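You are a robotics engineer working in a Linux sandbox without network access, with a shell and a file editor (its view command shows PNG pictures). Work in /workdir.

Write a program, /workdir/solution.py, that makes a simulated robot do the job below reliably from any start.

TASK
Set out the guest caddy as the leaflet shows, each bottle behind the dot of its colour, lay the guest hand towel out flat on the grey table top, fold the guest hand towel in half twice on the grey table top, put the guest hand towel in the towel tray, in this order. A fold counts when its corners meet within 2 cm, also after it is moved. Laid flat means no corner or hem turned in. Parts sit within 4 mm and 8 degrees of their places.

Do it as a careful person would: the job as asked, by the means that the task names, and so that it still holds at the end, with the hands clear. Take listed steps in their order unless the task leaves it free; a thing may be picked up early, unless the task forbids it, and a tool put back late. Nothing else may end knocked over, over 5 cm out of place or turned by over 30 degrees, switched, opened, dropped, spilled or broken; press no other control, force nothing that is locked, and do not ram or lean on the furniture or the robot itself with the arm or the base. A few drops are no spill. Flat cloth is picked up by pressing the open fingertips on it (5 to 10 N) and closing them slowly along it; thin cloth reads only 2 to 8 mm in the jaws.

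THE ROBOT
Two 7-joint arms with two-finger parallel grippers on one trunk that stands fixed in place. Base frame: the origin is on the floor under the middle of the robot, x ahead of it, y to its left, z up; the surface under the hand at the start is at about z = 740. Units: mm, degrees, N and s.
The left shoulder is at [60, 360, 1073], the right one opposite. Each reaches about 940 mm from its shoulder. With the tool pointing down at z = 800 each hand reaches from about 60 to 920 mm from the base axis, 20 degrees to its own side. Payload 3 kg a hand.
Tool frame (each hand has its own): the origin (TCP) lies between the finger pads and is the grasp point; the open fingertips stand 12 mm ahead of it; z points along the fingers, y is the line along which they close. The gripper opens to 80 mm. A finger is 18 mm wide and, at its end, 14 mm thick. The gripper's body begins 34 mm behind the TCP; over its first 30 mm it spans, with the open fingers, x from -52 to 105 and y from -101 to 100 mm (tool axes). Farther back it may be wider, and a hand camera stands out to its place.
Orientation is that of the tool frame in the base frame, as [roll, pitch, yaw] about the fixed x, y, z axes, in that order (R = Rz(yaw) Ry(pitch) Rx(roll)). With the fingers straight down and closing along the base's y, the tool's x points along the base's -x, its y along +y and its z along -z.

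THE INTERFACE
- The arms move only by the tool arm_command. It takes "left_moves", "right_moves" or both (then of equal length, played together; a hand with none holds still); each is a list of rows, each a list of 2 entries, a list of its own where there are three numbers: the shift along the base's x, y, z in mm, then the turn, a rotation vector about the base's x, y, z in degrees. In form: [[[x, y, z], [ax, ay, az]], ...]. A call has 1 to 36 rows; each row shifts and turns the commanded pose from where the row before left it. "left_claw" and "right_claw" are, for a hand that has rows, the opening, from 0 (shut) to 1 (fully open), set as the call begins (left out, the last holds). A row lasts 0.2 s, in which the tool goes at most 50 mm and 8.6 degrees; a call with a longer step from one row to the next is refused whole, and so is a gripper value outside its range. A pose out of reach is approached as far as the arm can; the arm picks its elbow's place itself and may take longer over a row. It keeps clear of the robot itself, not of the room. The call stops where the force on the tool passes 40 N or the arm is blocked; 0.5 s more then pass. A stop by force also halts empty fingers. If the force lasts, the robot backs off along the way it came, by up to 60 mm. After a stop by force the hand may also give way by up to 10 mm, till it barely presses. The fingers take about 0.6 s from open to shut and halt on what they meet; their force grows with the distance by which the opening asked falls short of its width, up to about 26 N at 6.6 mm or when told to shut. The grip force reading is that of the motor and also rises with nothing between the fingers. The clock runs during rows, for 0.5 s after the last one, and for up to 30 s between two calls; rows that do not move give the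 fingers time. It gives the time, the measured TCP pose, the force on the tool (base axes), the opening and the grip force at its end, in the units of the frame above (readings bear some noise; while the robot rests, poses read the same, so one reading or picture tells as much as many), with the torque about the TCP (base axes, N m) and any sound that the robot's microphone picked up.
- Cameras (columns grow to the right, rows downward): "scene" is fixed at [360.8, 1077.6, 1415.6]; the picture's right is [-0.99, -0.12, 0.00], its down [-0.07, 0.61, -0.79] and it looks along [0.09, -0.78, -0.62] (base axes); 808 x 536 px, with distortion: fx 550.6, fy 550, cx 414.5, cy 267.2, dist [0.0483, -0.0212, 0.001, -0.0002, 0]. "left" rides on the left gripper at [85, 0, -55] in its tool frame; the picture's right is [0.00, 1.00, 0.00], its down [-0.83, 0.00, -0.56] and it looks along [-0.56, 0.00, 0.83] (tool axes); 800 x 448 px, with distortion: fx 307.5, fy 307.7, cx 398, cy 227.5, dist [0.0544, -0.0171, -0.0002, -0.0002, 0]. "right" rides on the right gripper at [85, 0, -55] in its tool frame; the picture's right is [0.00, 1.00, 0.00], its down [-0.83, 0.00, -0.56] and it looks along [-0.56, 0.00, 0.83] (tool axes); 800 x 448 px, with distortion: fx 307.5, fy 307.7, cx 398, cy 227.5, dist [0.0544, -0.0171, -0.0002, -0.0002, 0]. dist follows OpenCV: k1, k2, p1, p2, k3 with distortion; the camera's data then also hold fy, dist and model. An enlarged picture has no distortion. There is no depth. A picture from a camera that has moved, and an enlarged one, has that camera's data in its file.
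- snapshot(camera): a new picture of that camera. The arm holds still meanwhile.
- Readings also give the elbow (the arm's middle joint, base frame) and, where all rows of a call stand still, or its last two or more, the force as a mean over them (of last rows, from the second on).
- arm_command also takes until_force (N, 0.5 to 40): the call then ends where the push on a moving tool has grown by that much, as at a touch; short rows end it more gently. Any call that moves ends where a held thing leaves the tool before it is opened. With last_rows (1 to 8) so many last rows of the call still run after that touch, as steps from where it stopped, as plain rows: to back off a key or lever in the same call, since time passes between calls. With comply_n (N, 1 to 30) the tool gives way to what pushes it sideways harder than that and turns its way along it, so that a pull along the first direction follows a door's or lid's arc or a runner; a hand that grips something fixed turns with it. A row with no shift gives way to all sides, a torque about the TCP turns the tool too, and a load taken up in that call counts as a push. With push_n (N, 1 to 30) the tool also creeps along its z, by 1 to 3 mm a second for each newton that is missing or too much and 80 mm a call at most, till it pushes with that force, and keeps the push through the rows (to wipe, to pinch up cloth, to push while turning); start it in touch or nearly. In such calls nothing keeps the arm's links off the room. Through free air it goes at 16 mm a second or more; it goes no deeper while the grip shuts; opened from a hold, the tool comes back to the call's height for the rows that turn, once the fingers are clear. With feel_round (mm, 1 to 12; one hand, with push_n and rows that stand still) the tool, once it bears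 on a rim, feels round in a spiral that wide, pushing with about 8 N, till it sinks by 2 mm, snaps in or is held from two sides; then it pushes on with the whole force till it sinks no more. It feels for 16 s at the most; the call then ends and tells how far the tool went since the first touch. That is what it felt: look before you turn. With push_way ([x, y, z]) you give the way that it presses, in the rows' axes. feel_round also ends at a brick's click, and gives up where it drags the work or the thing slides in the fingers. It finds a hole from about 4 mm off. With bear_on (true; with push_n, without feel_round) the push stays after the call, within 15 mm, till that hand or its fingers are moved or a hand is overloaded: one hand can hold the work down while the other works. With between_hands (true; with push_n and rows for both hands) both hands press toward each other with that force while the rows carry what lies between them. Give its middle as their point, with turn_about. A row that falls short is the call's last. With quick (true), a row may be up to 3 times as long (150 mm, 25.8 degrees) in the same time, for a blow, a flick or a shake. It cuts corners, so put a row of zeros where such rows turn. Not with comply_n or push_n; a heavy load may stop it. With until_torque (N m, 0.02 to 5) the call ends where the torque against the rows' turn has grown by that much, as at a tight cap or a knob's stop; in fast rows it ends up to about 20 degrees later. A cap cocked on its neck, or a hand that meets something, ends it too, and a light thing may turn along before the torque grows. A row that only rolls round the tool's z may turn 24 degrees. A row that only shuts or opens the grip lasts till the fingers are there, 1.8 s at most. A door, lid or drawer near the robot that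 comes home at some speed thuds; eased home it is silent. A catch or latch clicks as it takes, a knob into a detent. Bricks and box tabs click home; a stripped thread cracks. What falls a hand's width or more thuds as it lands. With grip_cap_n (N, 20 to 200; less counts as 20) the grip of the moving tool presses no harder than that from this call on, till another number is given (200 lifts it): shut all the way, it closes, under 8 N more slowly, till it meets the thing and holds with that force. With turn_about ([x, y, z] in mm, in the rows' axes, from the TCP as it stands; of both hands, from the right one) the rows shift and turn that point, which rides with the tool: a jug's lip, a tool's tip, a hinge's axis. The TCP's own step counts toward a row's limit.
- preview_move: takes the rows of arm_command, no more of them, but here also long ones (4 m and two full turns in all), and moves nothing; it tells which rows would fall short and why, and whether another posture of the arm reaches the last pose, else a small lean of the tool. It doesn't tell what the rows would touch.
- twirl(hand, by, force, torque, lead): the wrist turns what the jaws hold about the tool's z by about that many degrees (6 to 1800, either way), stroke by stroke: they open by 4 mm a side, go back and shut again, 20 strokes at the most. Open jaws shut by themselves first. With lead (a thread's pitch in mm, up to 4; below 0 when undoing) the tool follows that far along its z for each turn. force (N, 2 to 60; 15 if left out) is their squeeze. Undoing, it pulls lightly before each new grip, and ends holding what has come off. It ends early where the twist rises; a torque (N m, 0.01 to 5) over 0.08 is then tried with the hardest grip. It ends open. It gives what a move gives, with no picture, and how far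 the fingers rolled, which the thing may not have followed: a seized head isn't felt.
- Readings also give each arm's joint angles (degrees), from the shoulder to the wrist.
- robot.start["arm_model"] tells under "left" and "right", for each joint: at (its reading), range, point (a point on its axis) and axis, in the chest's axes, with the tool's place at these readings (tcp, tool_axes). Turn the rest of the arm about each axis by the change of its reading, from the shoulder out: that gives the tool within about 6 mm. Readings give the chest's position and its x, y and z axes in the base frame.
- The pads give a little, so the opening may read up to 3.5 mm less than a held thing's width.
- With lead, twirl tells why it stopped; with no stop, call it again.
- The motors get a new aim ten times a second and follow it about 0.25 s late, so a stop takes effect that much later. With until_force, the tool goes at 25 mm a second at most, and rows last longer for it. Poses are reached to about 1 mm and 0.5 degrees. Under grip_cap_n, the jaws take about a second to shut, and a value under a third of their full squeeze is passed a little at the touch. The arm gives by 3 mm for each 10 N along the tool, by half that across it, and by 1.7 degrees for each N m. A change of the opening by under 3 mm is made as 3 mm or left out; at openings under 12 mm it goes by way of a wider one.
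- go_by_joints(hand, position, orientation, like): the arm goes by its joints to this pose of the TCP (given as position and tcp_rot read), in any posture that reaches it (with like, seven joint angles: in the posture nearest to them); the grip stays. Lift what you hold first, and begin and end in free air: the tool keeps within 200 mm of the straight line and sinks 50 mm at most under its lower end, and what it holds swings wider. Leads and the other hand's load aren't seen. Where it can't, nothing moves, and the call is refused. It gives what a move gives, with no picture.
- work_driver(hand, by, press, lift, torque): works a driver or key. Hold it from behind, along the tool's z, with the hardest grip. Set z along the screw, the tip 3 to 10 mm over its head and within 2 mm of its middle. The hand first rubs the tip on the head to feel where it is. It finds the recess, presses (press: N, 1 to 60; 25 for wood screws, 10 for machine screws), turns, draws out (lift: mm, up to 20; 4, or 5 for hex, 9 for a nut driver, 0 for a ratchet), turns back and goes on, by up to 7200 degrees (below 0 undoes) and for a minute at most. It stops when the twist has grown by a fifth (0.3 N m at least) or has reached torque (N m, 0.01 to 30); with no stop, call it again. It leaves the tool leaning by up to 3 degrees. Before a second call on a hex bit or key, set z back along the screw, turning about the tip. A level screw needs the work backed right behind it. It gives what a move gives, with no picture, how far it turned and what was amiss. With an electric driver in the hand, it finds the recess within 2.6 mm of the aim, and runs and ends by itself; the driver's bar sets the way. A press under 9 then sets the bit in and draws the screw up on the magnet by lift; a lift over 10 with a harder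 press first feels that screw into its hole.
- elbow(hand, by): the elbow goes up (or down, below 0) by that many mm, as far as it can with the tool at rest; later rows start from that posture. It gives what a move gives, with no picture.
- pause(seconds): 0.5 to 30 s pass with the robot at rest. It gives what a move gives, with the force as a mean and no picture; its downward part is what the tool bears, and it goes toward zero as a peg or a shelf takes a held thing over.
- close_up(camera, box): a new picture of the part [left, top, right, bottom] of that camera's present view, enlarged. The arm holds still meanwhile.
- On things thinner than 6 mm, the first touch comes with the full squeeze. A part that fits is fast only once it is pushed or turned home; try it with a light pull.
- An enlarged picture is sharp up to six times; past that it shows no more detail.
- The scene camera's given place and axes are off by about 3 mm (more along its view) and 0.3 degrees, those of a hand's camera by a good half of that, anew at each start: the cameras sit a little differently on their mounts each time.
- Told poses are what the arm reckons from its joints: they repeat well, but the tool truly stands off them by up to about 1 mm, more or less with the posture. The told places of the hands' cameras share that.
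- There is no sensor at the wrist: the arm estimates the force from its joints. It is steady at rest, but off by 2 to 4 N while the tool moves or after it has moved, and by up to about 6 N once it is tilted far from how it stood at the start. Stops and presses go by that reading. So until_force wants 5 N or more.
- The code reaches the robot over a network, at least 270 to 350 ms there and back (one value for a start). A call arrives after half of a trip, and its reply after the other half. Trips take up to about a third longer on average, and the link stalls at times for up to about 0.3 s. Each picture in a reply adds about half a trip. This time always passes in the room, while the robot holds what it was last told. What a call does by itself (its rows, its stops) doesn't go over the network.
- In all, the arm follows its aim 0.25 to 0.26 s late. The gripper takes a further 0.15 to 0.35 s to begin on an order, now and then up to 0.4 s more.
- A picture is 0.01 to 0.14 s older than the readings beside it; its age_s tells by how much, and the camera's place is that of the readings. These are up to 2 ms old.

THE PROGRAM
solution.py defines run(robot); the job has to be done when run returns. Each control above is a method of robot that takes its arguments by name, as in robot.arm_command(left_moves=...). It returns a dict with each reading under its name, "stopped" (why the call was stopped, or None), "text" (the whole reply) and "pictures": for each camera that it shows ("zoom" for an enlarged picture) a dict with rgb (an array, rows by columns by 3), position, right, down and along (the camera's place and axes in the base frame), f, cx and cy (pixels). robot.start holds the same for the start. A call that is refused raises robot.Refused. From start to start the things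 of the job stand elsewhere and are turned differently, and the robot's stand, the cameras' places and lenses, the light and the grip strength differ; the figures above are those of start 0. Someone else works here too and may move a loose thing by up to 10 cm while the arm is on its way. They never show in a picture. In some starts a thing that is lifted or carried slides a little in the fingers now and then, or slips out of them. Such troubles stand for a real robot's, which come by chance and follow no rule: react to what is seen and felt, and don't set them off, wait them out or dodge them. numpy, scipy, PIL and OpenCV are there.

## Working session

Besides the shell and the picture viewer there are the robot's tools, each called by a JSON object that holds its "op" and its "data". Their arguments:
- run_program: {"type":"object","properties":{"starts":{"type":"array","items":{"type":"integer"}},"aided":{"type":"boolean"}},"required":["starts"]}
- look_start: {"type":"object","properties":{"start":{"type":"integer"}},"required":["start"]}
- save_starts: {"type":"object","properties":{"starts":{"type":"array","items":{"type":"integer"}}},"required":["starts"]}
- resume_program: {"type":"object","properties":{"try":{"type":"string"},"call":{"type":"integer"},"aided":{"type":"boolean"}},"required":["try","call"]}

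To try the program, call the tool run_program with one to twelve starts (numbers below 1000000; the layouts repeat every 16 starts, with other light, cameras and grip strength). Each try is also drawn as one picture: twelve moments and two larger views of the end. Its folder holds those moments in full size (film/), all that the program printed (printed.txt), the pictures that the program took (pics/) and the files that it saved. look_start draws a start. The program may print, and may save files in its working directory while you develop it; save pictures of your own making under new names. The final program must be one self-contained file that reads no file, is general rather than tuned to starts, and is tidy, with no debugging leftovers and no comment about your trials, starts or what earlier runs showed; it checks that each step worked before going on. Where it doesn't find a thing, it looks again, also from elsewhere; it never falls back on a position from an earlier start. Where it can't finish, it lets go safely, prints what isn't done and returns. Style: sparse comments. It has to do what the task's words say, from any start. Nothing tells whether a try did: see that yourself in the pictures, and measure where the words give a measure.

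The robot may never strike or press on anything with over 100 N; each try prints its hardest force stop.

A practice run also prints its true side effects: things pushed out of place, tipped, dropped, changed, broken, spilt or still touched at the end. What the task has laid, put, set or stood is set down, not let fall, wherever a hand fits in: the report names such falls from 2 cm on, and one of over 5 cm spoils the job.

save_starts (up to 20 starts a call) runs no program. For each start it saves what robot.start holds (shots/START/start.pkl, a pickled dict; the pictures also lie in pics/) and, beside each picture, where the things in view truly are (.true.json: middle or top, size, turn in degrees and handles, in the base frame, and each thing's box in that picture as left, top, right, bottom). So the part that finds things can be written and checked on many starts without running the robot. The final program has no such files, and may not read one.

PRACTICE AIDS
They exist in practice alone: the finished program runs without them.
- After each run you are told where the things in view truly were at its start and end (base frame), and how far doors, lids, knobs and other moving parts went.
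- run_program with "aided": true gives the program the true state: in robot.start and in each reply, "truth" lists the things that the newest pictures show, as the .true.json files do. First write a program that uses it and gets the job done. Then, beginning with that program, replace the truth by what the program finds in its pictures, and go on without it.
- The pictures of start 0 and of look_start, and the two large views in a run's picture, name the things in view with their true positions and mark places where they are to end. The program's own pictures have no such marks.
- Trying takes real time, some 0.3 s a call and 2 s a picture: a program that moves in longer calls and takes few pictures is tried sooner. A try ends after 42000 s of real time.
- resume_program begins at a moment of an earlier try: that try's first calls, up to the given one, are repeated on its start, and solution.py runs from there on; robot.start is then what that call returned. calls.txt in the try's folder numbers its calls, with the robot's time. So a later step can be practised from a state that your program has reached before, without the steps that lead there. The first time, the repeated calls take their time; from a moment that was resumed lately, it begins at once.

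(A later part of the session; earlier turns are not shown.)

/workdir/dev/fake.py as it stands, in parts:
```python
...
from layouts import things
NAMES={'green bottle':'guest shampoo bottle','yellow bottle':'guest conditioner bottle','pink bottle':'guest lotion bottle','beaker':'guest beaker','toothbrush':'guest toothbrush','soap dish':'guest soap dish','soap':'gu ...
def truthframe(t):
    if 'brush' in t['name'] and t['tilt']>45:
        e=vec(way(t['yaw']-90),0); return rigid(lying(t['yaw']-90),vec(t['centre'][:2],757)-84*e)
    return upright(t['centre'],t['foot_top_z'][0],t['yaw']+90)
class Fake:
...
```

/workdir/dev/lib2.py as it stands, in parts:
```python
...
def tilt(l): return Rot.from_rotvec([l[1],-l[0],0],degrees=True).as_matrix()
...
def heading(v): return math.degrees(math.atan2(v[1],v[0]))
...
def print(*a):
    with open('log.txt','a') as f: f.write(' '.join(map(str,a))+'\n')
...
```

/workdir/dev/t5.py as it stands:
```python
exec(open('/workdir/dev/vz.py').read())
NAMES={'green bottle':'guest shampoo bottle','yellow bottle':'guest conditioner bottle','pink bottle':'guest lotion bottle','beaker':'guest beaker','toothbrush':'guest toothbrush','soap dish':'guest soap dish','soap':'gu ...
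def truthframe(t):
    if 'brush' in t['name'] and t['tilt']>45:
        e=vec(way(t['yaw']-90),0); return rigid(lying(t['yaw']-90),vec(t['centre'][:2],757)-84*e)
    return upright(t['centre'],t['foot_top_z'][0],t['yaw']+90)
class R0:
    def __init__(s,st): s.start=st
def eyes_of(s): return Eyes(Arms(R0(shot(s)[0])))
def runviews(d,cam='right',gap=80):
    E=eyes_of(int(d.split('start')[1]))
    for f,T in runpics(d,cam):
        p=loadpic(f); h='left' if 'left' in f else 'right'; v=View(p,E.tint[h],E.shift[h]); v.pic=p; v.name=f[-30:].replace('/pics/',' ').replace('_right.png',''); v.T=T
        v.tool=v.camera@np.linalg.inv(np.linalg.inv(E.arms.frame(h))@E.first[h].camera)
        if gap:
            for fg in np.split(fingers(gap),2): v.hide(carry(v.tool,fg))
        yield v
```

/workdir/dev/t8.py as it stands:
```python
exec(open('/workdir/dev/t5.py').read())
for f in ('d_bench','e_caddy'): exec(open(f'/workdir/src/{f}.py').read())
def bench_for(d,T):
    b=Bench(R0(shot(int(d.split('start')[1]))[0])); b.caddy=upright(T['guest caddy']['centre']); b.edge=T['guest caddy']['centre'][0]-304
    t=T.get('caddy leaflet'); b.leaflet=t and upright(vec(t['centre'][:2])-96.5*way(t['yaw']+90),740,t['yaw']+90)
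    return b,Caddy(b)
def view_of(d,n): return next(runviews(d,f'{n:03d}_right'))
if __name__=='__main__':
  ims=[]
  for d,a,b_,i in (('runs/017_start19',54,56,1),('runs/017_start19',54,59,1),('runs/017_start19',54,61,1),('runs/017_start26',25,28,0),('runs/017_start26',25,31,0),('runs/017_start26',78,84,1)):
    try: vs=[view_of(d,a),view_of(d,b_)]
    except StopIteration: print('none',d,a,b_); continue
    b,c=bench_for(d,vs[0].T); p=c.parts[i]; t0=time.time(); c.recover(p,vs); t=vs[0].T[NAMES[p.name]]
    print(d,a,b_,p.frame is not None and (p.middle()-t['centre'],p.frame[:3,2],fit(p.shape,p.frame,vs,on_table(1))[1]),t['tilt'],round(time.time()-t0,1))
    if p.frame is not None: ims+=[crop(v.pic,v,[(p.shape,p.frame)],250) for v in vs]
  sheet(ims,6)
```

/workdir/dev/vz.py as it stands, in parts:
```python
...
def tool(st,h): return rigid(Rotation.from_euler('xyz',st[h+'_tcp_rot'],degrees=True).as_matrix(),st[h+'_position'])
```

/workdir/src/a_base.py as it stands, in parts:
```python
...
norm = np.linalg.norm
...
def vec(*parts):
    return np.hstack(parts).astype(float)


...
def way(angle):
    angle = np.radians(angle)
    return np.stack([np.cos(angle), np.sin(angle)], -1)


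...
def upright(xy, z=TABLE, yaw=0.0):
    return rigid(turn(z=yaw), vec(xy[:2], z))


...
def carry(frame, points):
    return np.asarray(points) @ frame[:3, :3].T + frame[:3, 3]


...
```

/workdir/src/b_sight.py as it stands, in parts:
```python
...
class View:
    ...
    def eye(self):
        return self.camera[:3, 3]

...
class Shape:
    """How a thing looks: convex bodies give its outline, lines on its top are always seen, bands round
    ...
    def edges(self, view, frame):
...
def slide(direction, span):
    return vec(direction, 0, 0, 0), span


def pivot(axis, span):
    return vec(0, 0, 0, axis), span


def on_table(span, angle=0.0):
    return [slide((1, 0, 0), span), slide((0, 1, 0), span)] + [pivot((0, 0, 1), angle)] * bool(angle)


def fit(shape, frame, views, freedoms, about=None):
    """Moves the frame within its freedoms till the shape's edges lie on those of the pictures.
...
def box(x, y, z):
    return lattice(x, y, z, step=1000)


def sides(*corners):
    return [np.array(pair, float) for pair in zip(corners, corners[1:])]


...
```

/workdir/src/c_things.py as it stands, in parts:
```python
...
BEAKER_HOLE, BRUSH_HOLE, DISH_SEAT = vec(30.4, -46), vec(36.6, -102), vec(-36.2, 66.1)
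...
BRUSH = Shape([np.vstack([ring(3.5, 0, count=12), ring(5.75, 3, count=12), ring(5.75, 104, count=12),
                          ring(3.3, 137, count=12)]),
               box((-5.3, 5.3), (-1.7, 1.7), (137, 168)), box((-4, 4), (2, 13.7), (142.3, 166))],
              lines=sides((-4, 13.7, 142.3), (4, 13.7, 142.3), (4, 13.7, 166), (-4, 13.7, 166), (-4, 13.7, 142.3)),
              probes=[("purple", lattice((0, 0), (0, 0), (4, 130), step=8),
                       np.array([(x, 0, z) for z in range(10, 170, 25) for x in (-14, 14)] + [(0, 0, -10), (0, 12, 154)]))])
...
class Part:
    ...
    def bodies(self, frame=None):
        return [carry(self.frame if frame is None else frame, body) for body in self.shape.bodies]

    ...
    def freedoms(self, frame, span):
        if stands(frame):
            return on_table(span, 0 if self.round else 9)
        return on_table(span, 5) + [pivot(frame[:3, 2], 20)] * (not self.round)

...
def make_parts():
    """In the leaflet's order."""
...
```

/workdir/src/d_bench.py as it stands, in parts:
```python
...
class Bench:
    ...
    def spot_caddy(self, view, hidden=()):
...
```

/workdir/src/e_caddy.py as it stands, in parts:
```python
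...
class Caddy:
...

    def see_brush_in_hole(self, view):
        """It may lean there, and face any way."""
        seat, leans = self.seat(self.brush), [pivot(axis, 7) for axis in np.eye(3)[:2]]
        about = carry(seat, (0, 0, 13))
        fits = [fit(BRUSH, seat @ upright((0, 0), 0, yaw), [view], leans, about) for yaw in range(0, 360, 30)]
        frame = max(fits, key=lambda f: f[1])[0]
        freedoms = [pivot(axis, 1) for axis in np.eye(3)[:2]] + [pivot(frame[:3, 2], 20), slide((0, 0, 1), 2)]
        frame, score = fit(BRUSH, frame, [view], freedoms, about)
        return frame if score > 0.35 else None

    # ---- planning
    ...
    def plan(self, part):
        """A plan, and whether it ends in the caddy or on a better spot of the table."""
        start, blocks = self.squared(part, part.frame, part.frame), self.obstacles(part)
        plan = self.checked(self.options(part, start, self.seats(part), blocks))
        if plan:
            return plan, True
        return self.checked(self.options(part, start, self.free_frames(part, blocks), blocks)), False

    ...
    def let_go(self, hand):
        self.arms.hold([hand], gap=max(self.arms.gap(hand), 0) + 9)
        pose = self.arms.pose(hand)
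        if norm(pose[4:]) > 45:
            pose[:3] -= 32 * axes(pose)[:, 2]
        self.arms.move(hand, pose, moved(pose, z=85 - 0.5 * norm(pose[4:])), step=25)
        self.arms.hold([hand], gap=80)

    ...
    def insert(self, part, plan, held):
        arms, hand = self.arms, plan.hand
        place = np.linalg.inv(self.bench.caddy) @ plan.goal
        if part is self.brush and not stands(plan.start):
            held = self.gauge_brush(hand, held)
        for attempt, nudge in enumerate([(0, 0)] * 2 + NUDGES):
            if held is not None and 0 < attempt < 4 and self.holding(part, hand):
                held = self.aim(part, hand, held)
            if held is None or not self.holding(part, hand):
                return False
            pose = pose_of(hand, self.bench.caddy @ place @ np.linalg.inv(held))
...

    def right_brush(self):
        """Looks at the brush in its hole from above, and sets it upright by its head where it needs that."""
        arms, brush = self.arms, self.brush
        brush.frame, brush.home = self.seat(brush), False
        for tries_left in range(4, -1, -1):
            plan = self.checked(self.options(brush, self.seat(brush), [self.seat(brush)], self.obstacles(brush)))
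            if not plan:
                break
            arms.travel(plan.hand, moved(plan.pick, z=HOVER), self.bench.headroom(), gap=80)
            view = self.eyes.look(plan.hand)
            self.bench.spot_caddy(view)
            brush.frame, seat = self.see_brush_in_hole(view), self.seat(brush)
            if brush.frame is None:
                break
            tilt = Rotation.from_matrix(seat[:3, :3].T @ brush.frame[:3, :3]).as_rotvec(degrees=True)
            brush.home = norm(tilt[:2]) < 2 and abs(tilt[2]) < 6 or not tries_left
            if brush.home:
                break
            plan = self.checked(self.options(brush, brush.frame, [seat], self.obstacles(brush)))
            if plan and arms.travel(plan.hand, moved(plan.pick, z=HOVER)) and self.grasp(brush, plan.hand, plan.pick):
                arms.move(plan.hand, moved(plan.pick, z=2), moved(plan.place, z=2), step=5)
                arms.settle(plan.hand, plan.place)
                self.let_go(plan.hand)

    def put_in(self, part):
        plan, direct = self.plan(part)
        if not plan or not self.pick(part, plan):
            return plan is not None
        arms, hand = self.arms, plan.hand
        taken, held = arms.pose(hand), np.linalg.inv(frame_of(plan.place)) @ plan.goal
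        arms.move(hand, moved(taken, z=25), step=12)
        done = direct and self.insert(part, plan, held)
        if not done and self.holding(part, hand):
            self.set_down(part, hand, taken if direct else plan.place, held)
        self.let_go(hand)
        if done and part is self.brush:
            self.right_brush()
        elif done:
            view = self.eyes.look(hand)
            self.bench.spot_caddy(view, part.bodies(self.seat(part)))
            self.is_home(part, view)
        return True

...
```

View /workdir/dev/a.png

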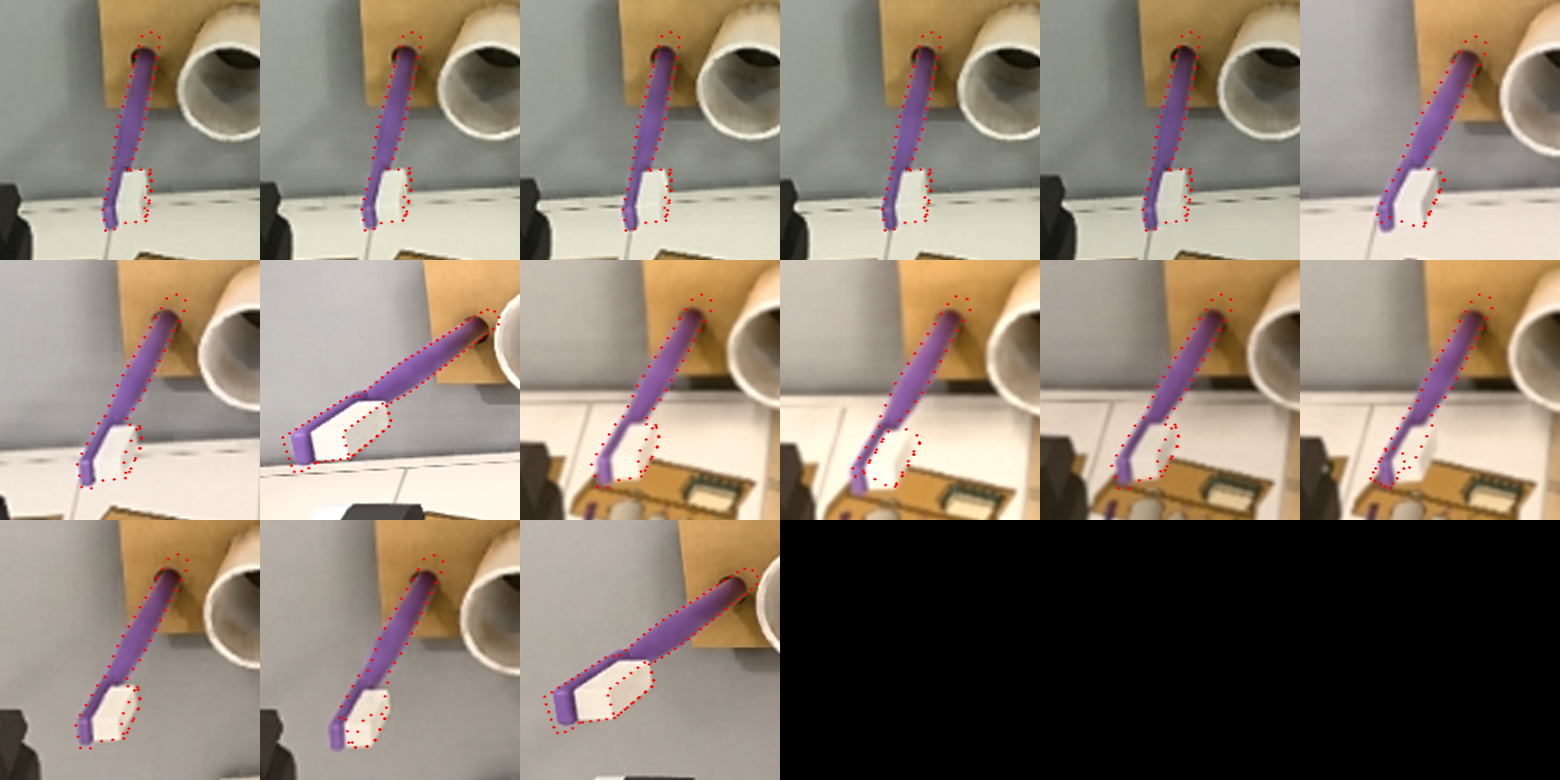

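```bash
cd /workdir; cat > dev/t9.py <<'E'
__name__='x'; exec(open('/workdir/dev/t8.py').read())
p=make_parts()[4]; S=[]
for s in (16,17,18,21,23,24,28,29,30,31):
    d=f'runs/017_start{s}'; n=0
    for v in runviews(d):
        t=v.T.get('guest toothbrush')
        if not t or t['centre'][2]>840 or abs(v.tool[2,2])<.7: continue
        if t['tilt']>80 and n<1 and t['centre'][2]>758:
            F=truthframe(t)@upright((0,0),0,14)
            if norm(v.eye-carry(F,(0,0,150)))<170 and BRUSH.edges(v,F)[3]>.9: S.append((v,F,p.freedoms(F,4)+[slide((0,0,1),1.5)])); n+=1
        elif t['tilt']<1 and 'guest caddy' in v.T and v.eye[2]<1100:
            F=upright(vec(v.T['guest caddy']['centre'][:2])+BRUSH_HOLE,748,t['yaw']+90)
            if BRUSH.edges(v,F)[3]>.9 and t['foot_top_z'][0]<750: S.append((v,F,on_table(4)+[pivot((1,0,0),.5),pivot((0,1,0),.5)]))
print(len(S))
def mk(q):
    hw,y0,y1,z0,z1,bw,by,b0,b1,c=q
    head=np.array([(x*s,y,z) for s in (1,-1) for y in (y0,y1) for x,z in ((hw,z0+c),(hw-c,z0),(hw,z1-c),(hw-c,z1))])
    return Shape([BRUSH.bodies[0],head,box((-bw,bw),(2,by),(b0,b1))],lines=sides((-bw,by,b0),(bw,by,b0),(bw,by,b1),(-bw,by,b1),(-bw,by,b0)))
q=np.array([5.3,-1.7,1.7,137,168,4,13.7,142.3,166,.3])
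def sc(q):
    sh=mk(q); return np.mean([fit(sh,F,[v],fr,carry(F,(0,0,84)))[1] for v,F,fr in S])
best=sc(q); print(best)
for st in (.8,.4):
  for i in range(len(q)):
    for sg in (1,-1):
        for _ in range(3):
            r=q.copy(); r[i]+=sg*st; e=sc(r)
            if e>best+.001: best,q=e,r
            else: break
  print(best,q)
E
python dev/t9.py
```

```text
10
0.6239769873526438
0.6793433017740897 [  5.3  -0.1   0.9 137.  166.4   4.   13.7 143.1 166.    0.3]
0.7145309672635255 [  5.3  -0.1   0.9 137.  166.4   4.4  13.7 143.1 166.    0.3]
```

```bash
cd /workdir; python - <<'E'
def sub(f,a,b):
    s=open(f).read(); assert s.count(a)>=1,(f,a); open(f,'w').write(s.replace(a,b,1))
C,E='src/c_things.py','src/e_caddy.py'
sub(C,'''               box((-5.3, 5.3), (-1.7, 1.7), (137, 168)), box((-4, 4), (2, 13.7), (142.3, 166))],
              lines=sides((-4, 13.7, 142.3), (4, 13.7, 142.3), (4, 13.7, 166), (-4, 13.7, 166), (-4, 13.7, 142.3)),
''','''               box((-5.3, 5.3), (-0.6, 1.1), (137, 166.5)), box((-4.4, 4.4), (2, 13.7), (143, 166))],
              lines=sides((-4.4, 13.7, 143), (4.4, 13.7, 143), (4.4, 13.7, 166), (-4.4, 13.7, 166), (-4.4, 13.7, 143)),
''')
sub(E,'''    def see_brush_in_hole(self, view):
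        """It may lean there, and face any way."""
        seat, leans = self.seat(self.brush), [pivot(axis, 7) for axis in np.eye(3)[:2]]
        about = carry(seat, (0, 0, 13))
        fits = [fit(BRUSH, seat @ upright((0, 0), 0, yaw), [view], leans, about) for yaw in range(0, 360, 30)]
        frame = max(fits, key=lambda f: f[1])[0]
        freedoms = [pivot(axis, 1) for axis in np.eye(3)[:2]] + [pivot(frame[:3, 2], 20), slide((0, 0, 1), 2)]
        frame, score = fit(BRUSH, frame, [view], freedoms, about)
        return frame if score > 0.35 else None
''','''    def see_brush_in_hole(self, view, yaw):
        """It may lean there."""
        frame = self.seat(self.brush) @ upright((0, 0), 0, yaw)
        about = carry(frame, (0, 0, 13))
        frame, _ = fit(BRUSH, frame, [view], [pivot(axis, 7) for axis in np.eye(3)[:2]], about)
        freedoms = [pivot(axis, 1) for axis in np.eye(3)[:2]] + [pivot(frame[:3, 2], 10), slide((0, 0, 1), 1.5)]
        frame, score = fit(BRUSH, frame, [view], freedoms, about)
        return frame if score > 0.33 else None
''')
sub(E,"def right_brush(self):","def right_brush(self, yaw=0.0):")
sub(E,"self.see_brush_in_hole(view), self","self.see_brush_in_hole(view, yaw), self")
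sub(E,"abs(tilt[2]) < 6 or","abs(tilt[2]) < 7 or")
sub(E,'''                self.let_go(plan.hand)

    def put_in''','''                self.let_go(plan.hand)
                yaw = 0.0

    def put_in''')
sub(E,"            self.right_brush()","            self.right_brush(heading((np.linalg.inv(caddy) @ plan.goal)[:, 0]))")
sub(E,"        arms, hand = self.arms, plan.hand\n        taken, held","        arms, hand, caddy = self.arms, plan.hand, self.bench.caddy\n        taken, held")
E
cat > dev/t9.py <<'E'
__name__='x'; exec(open('/workdir/dev/t8.py').read())
for s in (17,18,21,29):
    d=f'runs/017_start{s}'; n=0
    for v in runviews(d):
        t=v.T.get('guest toothbrush')
        if not t or t['tilt']>20 or t['foot_top_z'][0]>750 or 'guest caddy' not in v.T or abs(v.tool[2,2])<.7: continue
        b,c=bench_for(d,v.T); F=c.seat(c.brush)
        if BRUSH.edges(v,F)[3]<.9 or n>3: continue
        b.spot_caddy(v); G=c.see_brush_in_hole(v,0); n+=1
        print(s,v.name[-3:],round(v.eye[2]),G is not None and (Rotation.from_matrix(G[:3,:3]).as_rotvec(degrees=True).round(1),round(fit(BRUSH,G,[v],on_table(.5))[1],2)),t['tilt'],t['yaw']+90)
E
python dev/t9.py; cat dev/lib2.py dev/tw.py dev/e8.py dev/e9.py
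```

```text
17 171 1191 (array([-5.7,  4.1,  2. ]), 0.53) 7 5.0
17 177 1191 (array([-5.6,  3.7,  2.4]), 0.56) 7 5.0
17 183 1191 (array([-5.7,  4.2,  4.9]), 0.59) 7 5.0
17 189 1191 (array([-5.6,  4.3,  6.2]), 0.6) 7 5.0
18 203 1185 (array([-1.6, -0.1,  3.1]), 0.62) 2 1.0
18 231 1185 (array([-1. ,  0.7,  3.3]), 0.59) 2 1.0
18 258 1065 (array([1.4, 0.7, 6.7]), 0.64) 0 1.0
21 223 1188 (array([0.7, 0.5, 5.7]), 0.64) 0 4.0
21 293 1186 (array([0.7, 0.1, 5.7]), 0.65) 0 4.0
21 308 1188 (array([0.5, 0.6, 7.6]), 0.6) 0 4.0
21 362 1188 (array([0.5, 0.7, 7.5]), 0.61) 0 4.0
29 225 1189 (array([0.3, 0.7, 4.4]), 0.68) 0 0.0
29 252 1190 (array([0.1, 0.9, 5.9]), 0.7) 0 0.0
29 283 1069 (array([0.4, 0.6, 8. ]), 0.66) 0 0.0
import math, time, pickle, random
import numpy as np
import cv2
from scipy.spatial.transform import Rotation as Rot
A=lambda *v: np.array(v[0] if len(v)==1 else v,float)
CAMP=A(85,0,-55)
Z=[[0,0,0],[0,0,0]]
FLIP=np.diag([-1.,1,-1])
BOTH=('left','right')
def tilt(l): return Rot.from_rotvec([l[1],-l[0],0],degrees=True).as_matrix()
def frame(p): return tilt(p[4:6])@Rot.from_euler('z',p[3],degrees=True).as_matrix()@FLIP
def wrap(a,mid=0,span=360): return (a-mid+span/2)%span-span/2+mid
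def unit(v): return v/max(np.linalg.norm(v),1e-9)
def heading(v): return math.degrees(math.atan2(v[1],v[0]))
def dirv(a): return A(math.cos(math.radians(a)),math.sin(math.radians(a)))
def P(xy,z,yaw=0,lean=(0,0)): return A(xy[0],xy[1],z,yaw,*lean)
def up(p,dz): return p+A(0,0,dz,0,0,0)
def shift(p,v): return p+np.r_[v,np.zeros(6-len(v))]
def tipat(xy,z,yaw=0,lean=(0,0)):
    p=P(xy,z,yaw,lean); p[:3]-=12*frame(p)[:,2]; return p
def campose(xy,z,yaw=0,pitch=34):
    p=P(xy,z,yaw,-pitch*dirv(yaw)); p[:3]-=frame(p)@CAMP; return p
SH={'left':A(60,360,1073),'right':A(60,-360,1073)}
def stretch(h,p):
    z=frame(p)[:,2]; d=SH[h]-(p[:3]-207*z); a=d@z
    return math.hypot(a,math.sqrt(d@d-a*a)-88)
def goodyaw(h,xy,yaw,span=360):
    az=heading(A(xy[:2])-SH[h][:2]); return wrap(yaw,az+(45 if h=='right' else -45),span)
def reach(h,xy,z,yaw,way=None,lean=(0,0),lo=235,hi=680):
    if way is None: way=unit(A(xy[:2])-SH[h][:2])
    for a in sorted(range(-45,75,3),key=abs):
        p=tipat(xy,z,yaw,A(lean)+a*way)
        if lo<stretch(h,p)<hi: return p
    print('UNREACHABLE',h,xy,z); return tipat(xy,z,yaw,lean)
STD={'stopped','text','t','truth','pictures','chest position','chest axes'}
class Bot:
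    def __init__(s,robot):
        s.r=robot; s.last=robot.start; s.yaw={'left':0,'right':0}; s.truth=robot.start.get('truth'); s.t0=time.time()
    def pose(s,h):
        R=Rot.from_euler('xyz',s.last[h+'_tcp_rot'],degrees=True).as_matrix(); z=R[:,2]
        l=unit(z[:2])*math.degrees(math.atan2(math.hypot(*z[:2]),-z[2])); M=tilt(l).T@R@FLIP
        return np.r_[s.last[h+'_position'],wrap(heading(M[:,0]),s.yaw[h]),l]
    def cmd(s,**k):
        s.last=l=s.r.arm_command(**k)
        if l['stopped']: print('  STOP',l['t'],l['stopped'][:150])
        for a in l:
            if a not in STD and not a.startswith(('left_','right_')) and 'joints allow' not in a and 'stop' not in a: print('  NOTE',l['t'],a,l[a])
        return l
    def rows(s,ways,step=45,turn=8,n=1):
        cur={h:s.pose(h) for h in ways}; out={h:[] for h in ways}; yaws={h:[] for h in ways}
        for i in range(len(next(iter(ways.values())))):
            m=n
            for h in ways:
                d=ways[h][i]-cur[h]; m=max(m,math.ceil(np.linalg.norm(d[:3])/step),math.ceil((abs(d[3])+math.hypot(*d[4:]))/turn))
            for h in ways:
                q=np.linspace(cur[h],ways[h][i],m+1)
                for a,b in zip(q,q[1:]):
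                    out[h].append([(b-a)[:3].tolist(),Rot.from_matrix(frame(b)@frame(a).T).as_rotvec(degrees=True).tolist()]); yaws[h].append(b[3])
                cur[h]=ways[h][i]
        return out,yaws
    def go(s,ways,step=45,turn=8,claw=None,n=1,**k):
        ways={h:(w if isinstance(w,list) else [w]) for h,w in ways.items()}
        rows,yaws=s.rows(ways,step,turn,n); N=len(next(iter(rows.values())))
        for i in range(0,N,36):
            a={h+'_moves':r[i:i+36] for h,r in rows.items()}
            if claw is not None: a.update({h+'_claw':claw/80 for h in ways})
            s.cmd(**a,**k)
            for h in ways: s.yaw[h]=yaws[h][i:i+36][-1]
            if s.last['stopped']: break
        err=max(np.linalg.norm(s.pose(h)[:3]-w[-1][:3]) for h,w in ways.items())
        if err>8 and not k: print('  SHORT',s.last['t'],round(err),{h:(s.pose(h).round(),w[-1].round(),s.last[h+'_joint angles']) for h,w in ways.items()})
        return err<8
    def move(s,h,*w,**k): return s.go({h:list(w)},**k)
    def preview(s,ways):
        ways={h:(w if isinstance(w,list) else [w]) for h,w in ways.items()}
        rows,_=s.rows(ways,step=400,turn=45)
        return s.r.preview_move(**{h+'_moves':r for h,r in rows.items()})['text']
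    def still(s,hs,n=1,gap=None,**k):
        if isinstance(hs,str): hs=[hs]
        a={}
        for h in hs:
            a[h+'_moves']=[Z]*n
            if gap is not None: a[h+'_claw']=gap/80
        return s.cmd(**a,**k)
    def snap(s,c):
        r=s.r.snapshot(camera=c); s.truth=r.get('truth'); return r['pictures'][c]
    def zoom(s,c,box):
        r=s.r.close_up(camera=c,box=[int(v) for v in box]); s.truth=r.get('truth'); return r['pictures']['zoom']
    def thing(s,name,src=None):
        for t in (src or s.truth or []):
            if t['name']==name and 'centre' in t: return t
    def show(s,h,tag=''):
        l=s.last; print(tag,h,l['t'],s.pose(h).round(1).tolist(),'F',l[h+'_contact_force'],'gap',l[h+'_finger_gap'],l[h+'_grip_force'])
    def tw(s,tag):
        t=s.thing('guest hand towel'); print(tag,round(time.time()-s.t0),s.last['t'],t and (np.int32(t['own_corners']).tolist(),t['lies_open'],t['top_z'])); return t
def layout(robot):
    t=[t for t in robot.start['truth'] if t['name']=='guest hand towel'][0]['centre']
    return int(np.argmin([np.hypot(t[0]-x,t[1]-y) for x,y in [(465,258),(665,56),(534,-11),(467,102),(595,-6),(586,-165),(559,25),(560,168),(535,144),(541,-4),(576,-14),(600,-21),(524,149),(417,142),(445,213),(552,33)]]))
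def print(*a):
    with open('log.txt','a') as f: f.write(' '.join(map(str,a))+'\n')
np.set_printoptions(suppress=True,precision=1,linewidth=200)
SG={'left':1,'right':-1}
def path(*ps): return {h:[p[h] for p in ps] for h in ps[0]}
def press(b,ps,gaps,force=10,rows=6):
    hs=list(ps)
    b.cmd(**{h+'_moves':[Z] for h in hs},**{h+'_claw':gaps[h]/80 for h in hs}) if len(set(gaps.values()))>1 else None
    b.go({h:[up(p,45),up(p,10),p] for h,p in ps.items()},claw=None if len(set(gaps.values()))>1 else gaps[hs[0]])
    b.still(hs,4,push_n=force); z=[(float(b.pose(h)[2].round(1)),b.last[h+'_contact_force']) for h in hs]
    b.still(hs,rows,gap=0,push_n=force,grip_cap_n=20)
    g=[b.last[h+'_finger_gap'] for h in hs]
    print('  PRESS',b.last['t'],z,[(float(b.pose(h)[2].round(1)),b.last[h+'_contact_force']) for h in hs],'->',g,[b.last[h+'_grip_force'] for h in hs])
    return min(g)>1
def pinch(b,pts,gap=80,inset=18,force=10,z0=747):
    ps={h:reach(h,A(c[:2])+dirv(bis)*inset,z0,goodyaw(h,c,bis),dirv(bis)) for h,(c,bis) in pts.items()}
    return press(b,ps,{h:gap for h in ps},force),ps
def bisect(C,i): return heading(unit(C[i-1]-C[i])+unit(C[(i+1)%4]-C[i]))
class Tow:
    def __init__(s,robot):
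        s.L=layout(robot); random.seed(); s.b=Bot(robot); s.tab=[t for t in robot.start['truth'] if t['name']=='grey table top'][0]['top']
        s.yc={9:20,6:15,11:-25,1:60,0:250,7:125,10:40,15:60,14:190,12:170}[s.L]; s.x0=max(s.tab[0]-340+45,370)
        s.look=campose((s.x0+100,s.yc),1170,0,22)
    def view(s,tag):
        b=s.b; b.go({'left':[up(b.pose('left'),50),s.look],'right':[up(b.pose('right'),50),P((450,s.yc-330),1000,45)]},claw=80); s.pic=b.snap('left'); return b.tw(tag)
    def drag(s):
        b,x0,yc=s.b,s.x0,s.yc
        t=b.tw('start'); m=A(t['centre'][:2]); C=A(t['own_corners'])[:,:2]
        b.go({'left':P((420,560),1050),'right':P((500,yc-100),950)})
        ok,p=pinch(b,{'right':(C[3],heading(m-C[3]))},40,20,6,751); p=p['right']
        q=P((x0+40,yc-150),762,45)
        b.move('right',up(p,60),(p+q)/2+A(60,0,130,0,0,0),up(q,60)+A(30,40,0,0,0,0),q,step=30)
        b.still('right',2,gap=50); b.move('right',up(q,80),step=30)
        return s.view('dragged')
    def hem(s,cs,u,d=30,roll=0,side=14,z=748,apart=0):
        b=s.b; g=d+16; (h1,c1),(h2,c2)=cs.items(); v=unit(c1-c2); ps={}
        for h,c,k in((h1,c1,1),(h2,c2,-1)):
            xy=c-v*k*side+u*(d-g/2); ps[h]=reach(h,xy,z,goodyaw(h,xy,heading(-v*k)),v,u*roll-v*k*apart)
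        b.go({h:up(p,100) for h,p in ps.items()})
        return press(b,ps,{h:g for h in ps},6),ps
    def lay(s,t):
        b,x0,yc=s.b,s.x0,s.yc
        C=A(t['own_corners'])[:,:2]; v=unit(C[2]-C[3]); u=A(v[1],-v[0])
        ok,ps=s.hem({'left':C[2],'right':C[3]},u)
        if not ok:
            b.still(BOTH,2,gap=50); return s.view('nopinch')
        def pair(x,z,w): return {h:reach(h,(x,yc+SG[h]*w),z,-SG[h]*90,A(1,0)) for h in BOTH}
        b.go({h:up(b.pose(h),60) for h in SH},step=30)
        xs=x0+445; w=132
        b.go(path(pair(x0+150,1020,122),pair(xs-150,1170,w),pair(xs,1170,w)),step=35); b.still(BOTH,4)
        b.go(path(pair(xs-45,1135,w),pair(xs-115,1085,w),pair(x0+180,925,w),pair(x0+45,785,w),pair(x0+12,750,w)),step=25)
        b.still(BOTH,3,gap=50)
        b.go({h:up(b.pose(h),100) for h in SH},step=25)
        return s.view('laid')
    def fold1(s,t,xf):
        b=s.b; C=A(t['own_corners'])[:,:2]; v=unit(C[2]-C[3]); u=A(v[1],-v[0])
        ok,ps=s.hem({'left':C[2],'right':C[3]},u)
        if not ok: return
        w=np.linalg.norm((ps['left']-ps['right'])[:2])/2-1
        def at(s_,z): return {h:reach(h,far+u*s_+v*w*SG[h],z,heading(u)-SG[h]*90,u) for h in BOTH}
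        far=(C[0]+C[1])/2; back=np.clip(far[0]-xf,0,170)
        b.go(path(at(-385,790),at(-385,760+back+15)),step=25)
        far=far-u*back
        b.go(path(at(-215,915)),step=25); b.snap('left'); b.snap('right'); t=b.tw('apex'); C=A(t['own_corners'])[:,:2]
        print('far pred',far); far=(C[0]+C[1])/2; v=unit(C[1]-C[0]); u=A(v[1],-v[0]); print('far',far,heading(u))
        b.go(path(at(-150,880),at(-60,800),at(-14,758)),step=25)
        b.still(BOTH,3,gap=50)
        b.go({h:up(b.pose(h),100) for h in SH},step=25)
        s.look=campose(far-u*150,1060,0,27)
        t=s.view('fold1'); C=A(t['own_corners'])[:,:2]
        print('ERR1','left',A((C[2]-C[1])@u,(C[2]-C[1])@v),'right',A((C[3]-C[0])@u,-(C[3]-C[0])@v))
        return t
    def cloud(s,z):
        pic=s.pic; rgb=pic['rgb'].astype(float)+5; m=np.median(rgb[:250].reshape(-1,3)[np.ptp(rgb[:250].reshape(-1,3),axis=1)<30],axis=0); rgb/=m
        M=((rgb[...,2]/rgb[...,1]>1.22)&(rgb[...,0]/rgb[...,1]>1.08)).astype(np.uint8); M=cv2.morphologyEx(M,cv2.MORPH_OPEN,np.ones((3,3)))
        c=max(cv2.findContours(M,cv2.RETR_EXTERNAL,cv2.CHAIN_APPROX_NONE)[0],key=cv2.contourArea).astype(float)
        n=cv2.undistortPoints(c,A([[pic['f'],0,pic['cx']],[0,pic['fy'],pic['cy']],[0,0,1]]),A(pic['dist'])).reshape(-1,2)
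        r=n[:,:1]*A(pic['right'])+n[:,1:]*A(pic['down'])+A(pic['along']); return (A(pic['position'])+r*((z-pic['position'][2])/r[:,2:]))[:,:2]
def survey(robot):
    b=Bot(robot); b.go({'left':P((480,300),1000,-60),'right':P((480,-300),1000,60)})
    for hf,hn in(BOTH,BOTH[::-1]):
      for ap in(0,12,22):
        print('far',hf,'apart',ap)
        for xn in(330,390,450,510):
            out=[]
            for yc in(-165,-80,0,80,160,220):
                def at(y,z): return {hf:tipat((xn+172,y),z,-180*SG[hf],(-ap,0)),hn:tipat((xn,y),z,0,(ap,0))}
                p0=at(yc,900); p0[hf][1]+=200*SG[hf]; p0[hn][1]+=100*SG[hn]
                tx=b.preview(path(p0,at(yc,900),at(yc-140,748),at(yc,880),at(yc+140,748)))
                out.append('ok' if 'every row' in tx else ('meet' if 'meet' in tx else 'str' if 'stretched' in tx else 'oth')+'/'.join(__import__('re').findall(r'short by (\d+)',tx)))
                with open('prev.txt','a') as f: f.write(f'{hf} {ap} {xn} {yc} {tx}\n')
            print(xn,out)
def run(robot):
    if layout(robot)==13: return survey(robot)
    T=Tow(robot); b=T.b; tray=b.thing('towel tray'); t=T.drag()
    for k in range(3):
        t=T.lay(t); C=A(t['own_corners'])[:,:2]
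        if t['lies_open']>.93 and min(np.linalg.norm(C[0]-C[2]),np.linalg.norm(C[1]-C[3]))>480: break
        if not 240<np.linalg.norm(C[2]-C[3])<310: return
    t=T.fold1(t,T.x0+230)
    if not t: return
    C=A(t['own_corners'])[:,:2]
    if max(np.linalg.norm(C[2]-C[1]),np.linalg.norm(C[3]-C[0]))>25: return
    W=T.cloud(748); v=unit(C[1]-C[0]); u=A(v[1],-v[0]); Q={}
    for a in(1,-1):
        for c in(1,-1): Q[a,c]=W[np.argmax(W@(a*u+c*v))]
    print('quad',Q)
    hf,hn=BOTH if T.yc<100 else BOTH[::-1]; sg=1; dv=-sg*v
    d=random.choice([28,38]); roll=random.choice([5,13]); print('FOLD2',d,roll)
    b.go({hf:P(Q[1,sg]+(60,150*SG[hf]),950,-120*SG[hf]),hn:P(Q[-1,sg]+(0,100*SG[hn]),950,0)})
    ok,ps=T.hem({hf:Q[1,sg],hn:Q[-1,sg]},dv,d,roll,15,754,15)
    def at(s,z,f):
        return {h:tipat(Q[k,-sg]+dv*s-u*k*15,z,ps[h][3],-u*k*15+dv*roll*(1-f)) for h,k in((hf,1),(hn,-1))}
    b.go(path(at(-270,800,.2),at(-165,870,.6)),step=25); b.snap(hf); b.snap(hn); b.tw('apex2'); b.show(hf); b.show(hn)
    b.go(path(at(-110,850,.8),at(-50,805,1),at(-12,772,1)),step=25); b.snap(hf); b.snap(hn); b.tw('down2')
    b.still(BOTH,3,gap=50)
    b.go({h:up(b.pose(h),100) for h in SH},step=25)
    b.go({h:shift(b.pose(h),(0,120*SG[h],50)) for h in SH})
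    t=T.view('fold2'); C=A(t['own_corners'])[:,:2]; print('ERR2',(C-C.mean(0)).round().tolist())
    W=T.cloud(752); sp=(W@v).max(); mu=(np.percentile(W@u,97)+np.percentile(W@u,3))/2; print('size',np.ptp(W@u),np.ptp(W@v))
    d=random.choice([36,52]); roll=random.choice([10,20]); g=d+22; h='left'; print('TRAY',d,roll)
    p=tipat(u*mu+v*(sp-d+g/2),764,heading(u),-v*roll); b.move(h,up(p,100)); press(b,{h:p},{h:g},6,8)
    ya=wrap(tray['yaw'],0,180); ya=wrap(ya+90,0,180); tv=dirv(ya+90); c=A(tray['centre'][:2])
    b.move(h,shift(p,np.r_[-v*30,80]),shift(p,np.r_[-v*100,200]),step=25); b.snap(h); b.snap('scene'); b.tw('hang'); b.show(h)
    def at(s,z,r=0): return reach(h,c+tv*s,z,ya,dirv(ya),-tv*r)
    b.move(h,at(-85,960),step=30); b.still(h,3)
    b.move(h,at(-80,900),at(-40,865),at(40,795,roll/2),at(62,768,roll/2),step=20); b.snap(h); b.tw('in')
    b.still(h,3,gap=45); b.move(h,up(b.pose(h),100),step=25)
    b.move(h,campose(c-(60,0),1060,0,25),claw=80); b.snap(h); t=b.tw('end'); C=A(t['own_corners'])[:,:2]; print('ERR3',(C-C.mean(0)).round().tolist())
def lay_away(s,t):
    b,x0,yc=s.b,s.x0,s.yc
    C=A(t['own_corners'])[:,:2]; v=unit(C[2]-C[3]); u=A(v[1],-v[0])
    ok,ps=s.hem({'left':C[2],'right':C[3]},u)
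    if not ok:
        b.still(BOTH,2,gap=50); return s.view('nopinch')
    def pair(x,z,w): return {h:reach(h,(x,yc+SG[h]*w),z,-SG[h]*90,A(1,0)) for h in BOTH}
    b.go({h:up(b.pose(h),60) for h in SH},step=30)
    xs=x0-35; w=132
    b.go(path(pair(x0+90,1000,122),pair(x0+70,1170,w),pair(xs,1170,w)),step=35); b.still(BOTH,4)
    b.go(path(pair(xs+45,1135,w),pair(xs+115,1085,w),pair(x0+220,920,w),pair(x0+350,785,w),pair(x0+385,750,w)),step=25)
    b.still(BOTH,3,gap=50)
    b.go({h:up(b.pose(h),100) for h in SH},step=25)
    return s.view('laid')
def fold1(s,t,xf):
    b=s.b; C=A(t['own_corners'])[:,:2]; v=unit(C[1]-C[0]); u=A(v[1],-v[0])
    d=random.choice([24,30]); side=random.choice([14,20])
    ok,ps=s.hem({'left':C[1],'right':C[0]},u,d,0,side)
    if not ok: return
    w=150-side
    def at(s_,z): return {h:reach(h,far+u*s_+v*w*SG[h],z,heading(u)-SG[h]*90,u) for h in BOTH}
    far=(C[2]+C[3])/2; back=np.clip(far[0]-xf,0,220)
    b.go(path(at(-385,790),at(-385-back*.25,770+back*1.1)),step=25)
    far=far-u*back
    b.go(path(at(-230,905)),step=25); b.snap('left'); t=b.tw('apex'); C=A(t['own_corners'])[:,:2]
    print('far pred',far); far=(C[2]+C[3])/2; v=unit(C[2]-C[3]); u=A(v[1],-v[0]); print('far',far,heading(u))
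    b.go(path(at(-150,870),at(-60,795),at(-(d-8),757)),step=25); b.show('left'); b.snap('left'); b.snap('right')
    b.still(BOTH,3,gap=50); b.show('left')
    b.go({h:up(b.pose(h),100) for h in SH},step=25)
    s.look=campose(far-u*150,1060,0,27)
    t=s.view('fold1'); C=A(t['own_corners'])[:,:2]
    print('ERR1',d,side,'left',A((C[1]-C[2])@u,(C[1]-C[2])@v),'right',A((C[0]-C[3])@u,-(C[0]-C[3])@v),'moved',((C[2]+C[3])/2-far)@u)
    return t
def run(robot):
    T=Tow(robot); b=T.b
    b.move('right',shift(b.pose('right'),(0,-180,0))); b.show('right','lag'); b.still('right'); b.show('right','lag'); b.still('right'); b.show('right','lag')
    t=T.drag()
    for k in range(2):
        t=lay_away(T,t); C=A(t['own_corners'])[:,:2]
        if C[2,0]>C[1,0]: break
    if t['lies_open']<.9: return
    t=fold1(T,t,T.x0+225)
    if not t: return
    for k in range(6):
        C=A(t['own_corners']); E=[np.linalg.norm((C[1]-C[2])[:2]),np.linalg.norm((C[0]-C[3])[:2])]; C=C[:,:2]
        if min(E)>25: return
        v=unit(C[1]+C[2]-C[0]-C[3]); u=A(v[1],-v[0]); force=random.choice([6,12]); ps={}; gaps={}; V={}
        for h,i,j in(('left',1,2),('right',0,3)):
            d=random.choice([30,40,52]); m=random.choice([10,24]); roll=random.choice([0,3,7]); side=random.choice([14,24]); g=d+m
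            e=u*max(C[i]@u,C[j]@u)+v*SG[h]*(min(SG[h]*C[i]@v,SG[h]*C[j]@v)-side)
            ps[h]=tipat(e-u*(d-g/2),754,heading(u)-90*SG[h],-u*roll-v*SG[h]*12); gaps[h]=g; V[h]=(d,m,roll,side,force,round((C[i]-C[j])@u),round(SG[h]*(C[i]-C[j])@v))
        if k==0: b.go({h:up(p,100) for h,p in ps.items()})
        press(b,ps,gaps,force)
        b.go({h:[up(p,25),shift(p,np.r_[-u*25,65])] for h,p in ps.items()},step=25)
        b.snap('left'); b.snap('right'); t=b.tw('lifted'); Zs=A(t['own_corners'])[:,2]
        for h,i,j in(('left',1,2),('right',0,3)): print('TWO',h,*V[h],'gap',b.last[h+'_finger_gap'],'z',Zs[i],Zs[j])
        b.go({h:[shift(p,np.r_[-u*10,25]),up(p,4)] for h,p in ps.items()},step=25); b.still(BOTH,3,gap=56)
        b.go({h:up(p,110) for h,p in ps.items()},step=35); b.snap('left'); t=b.tw('back')
```

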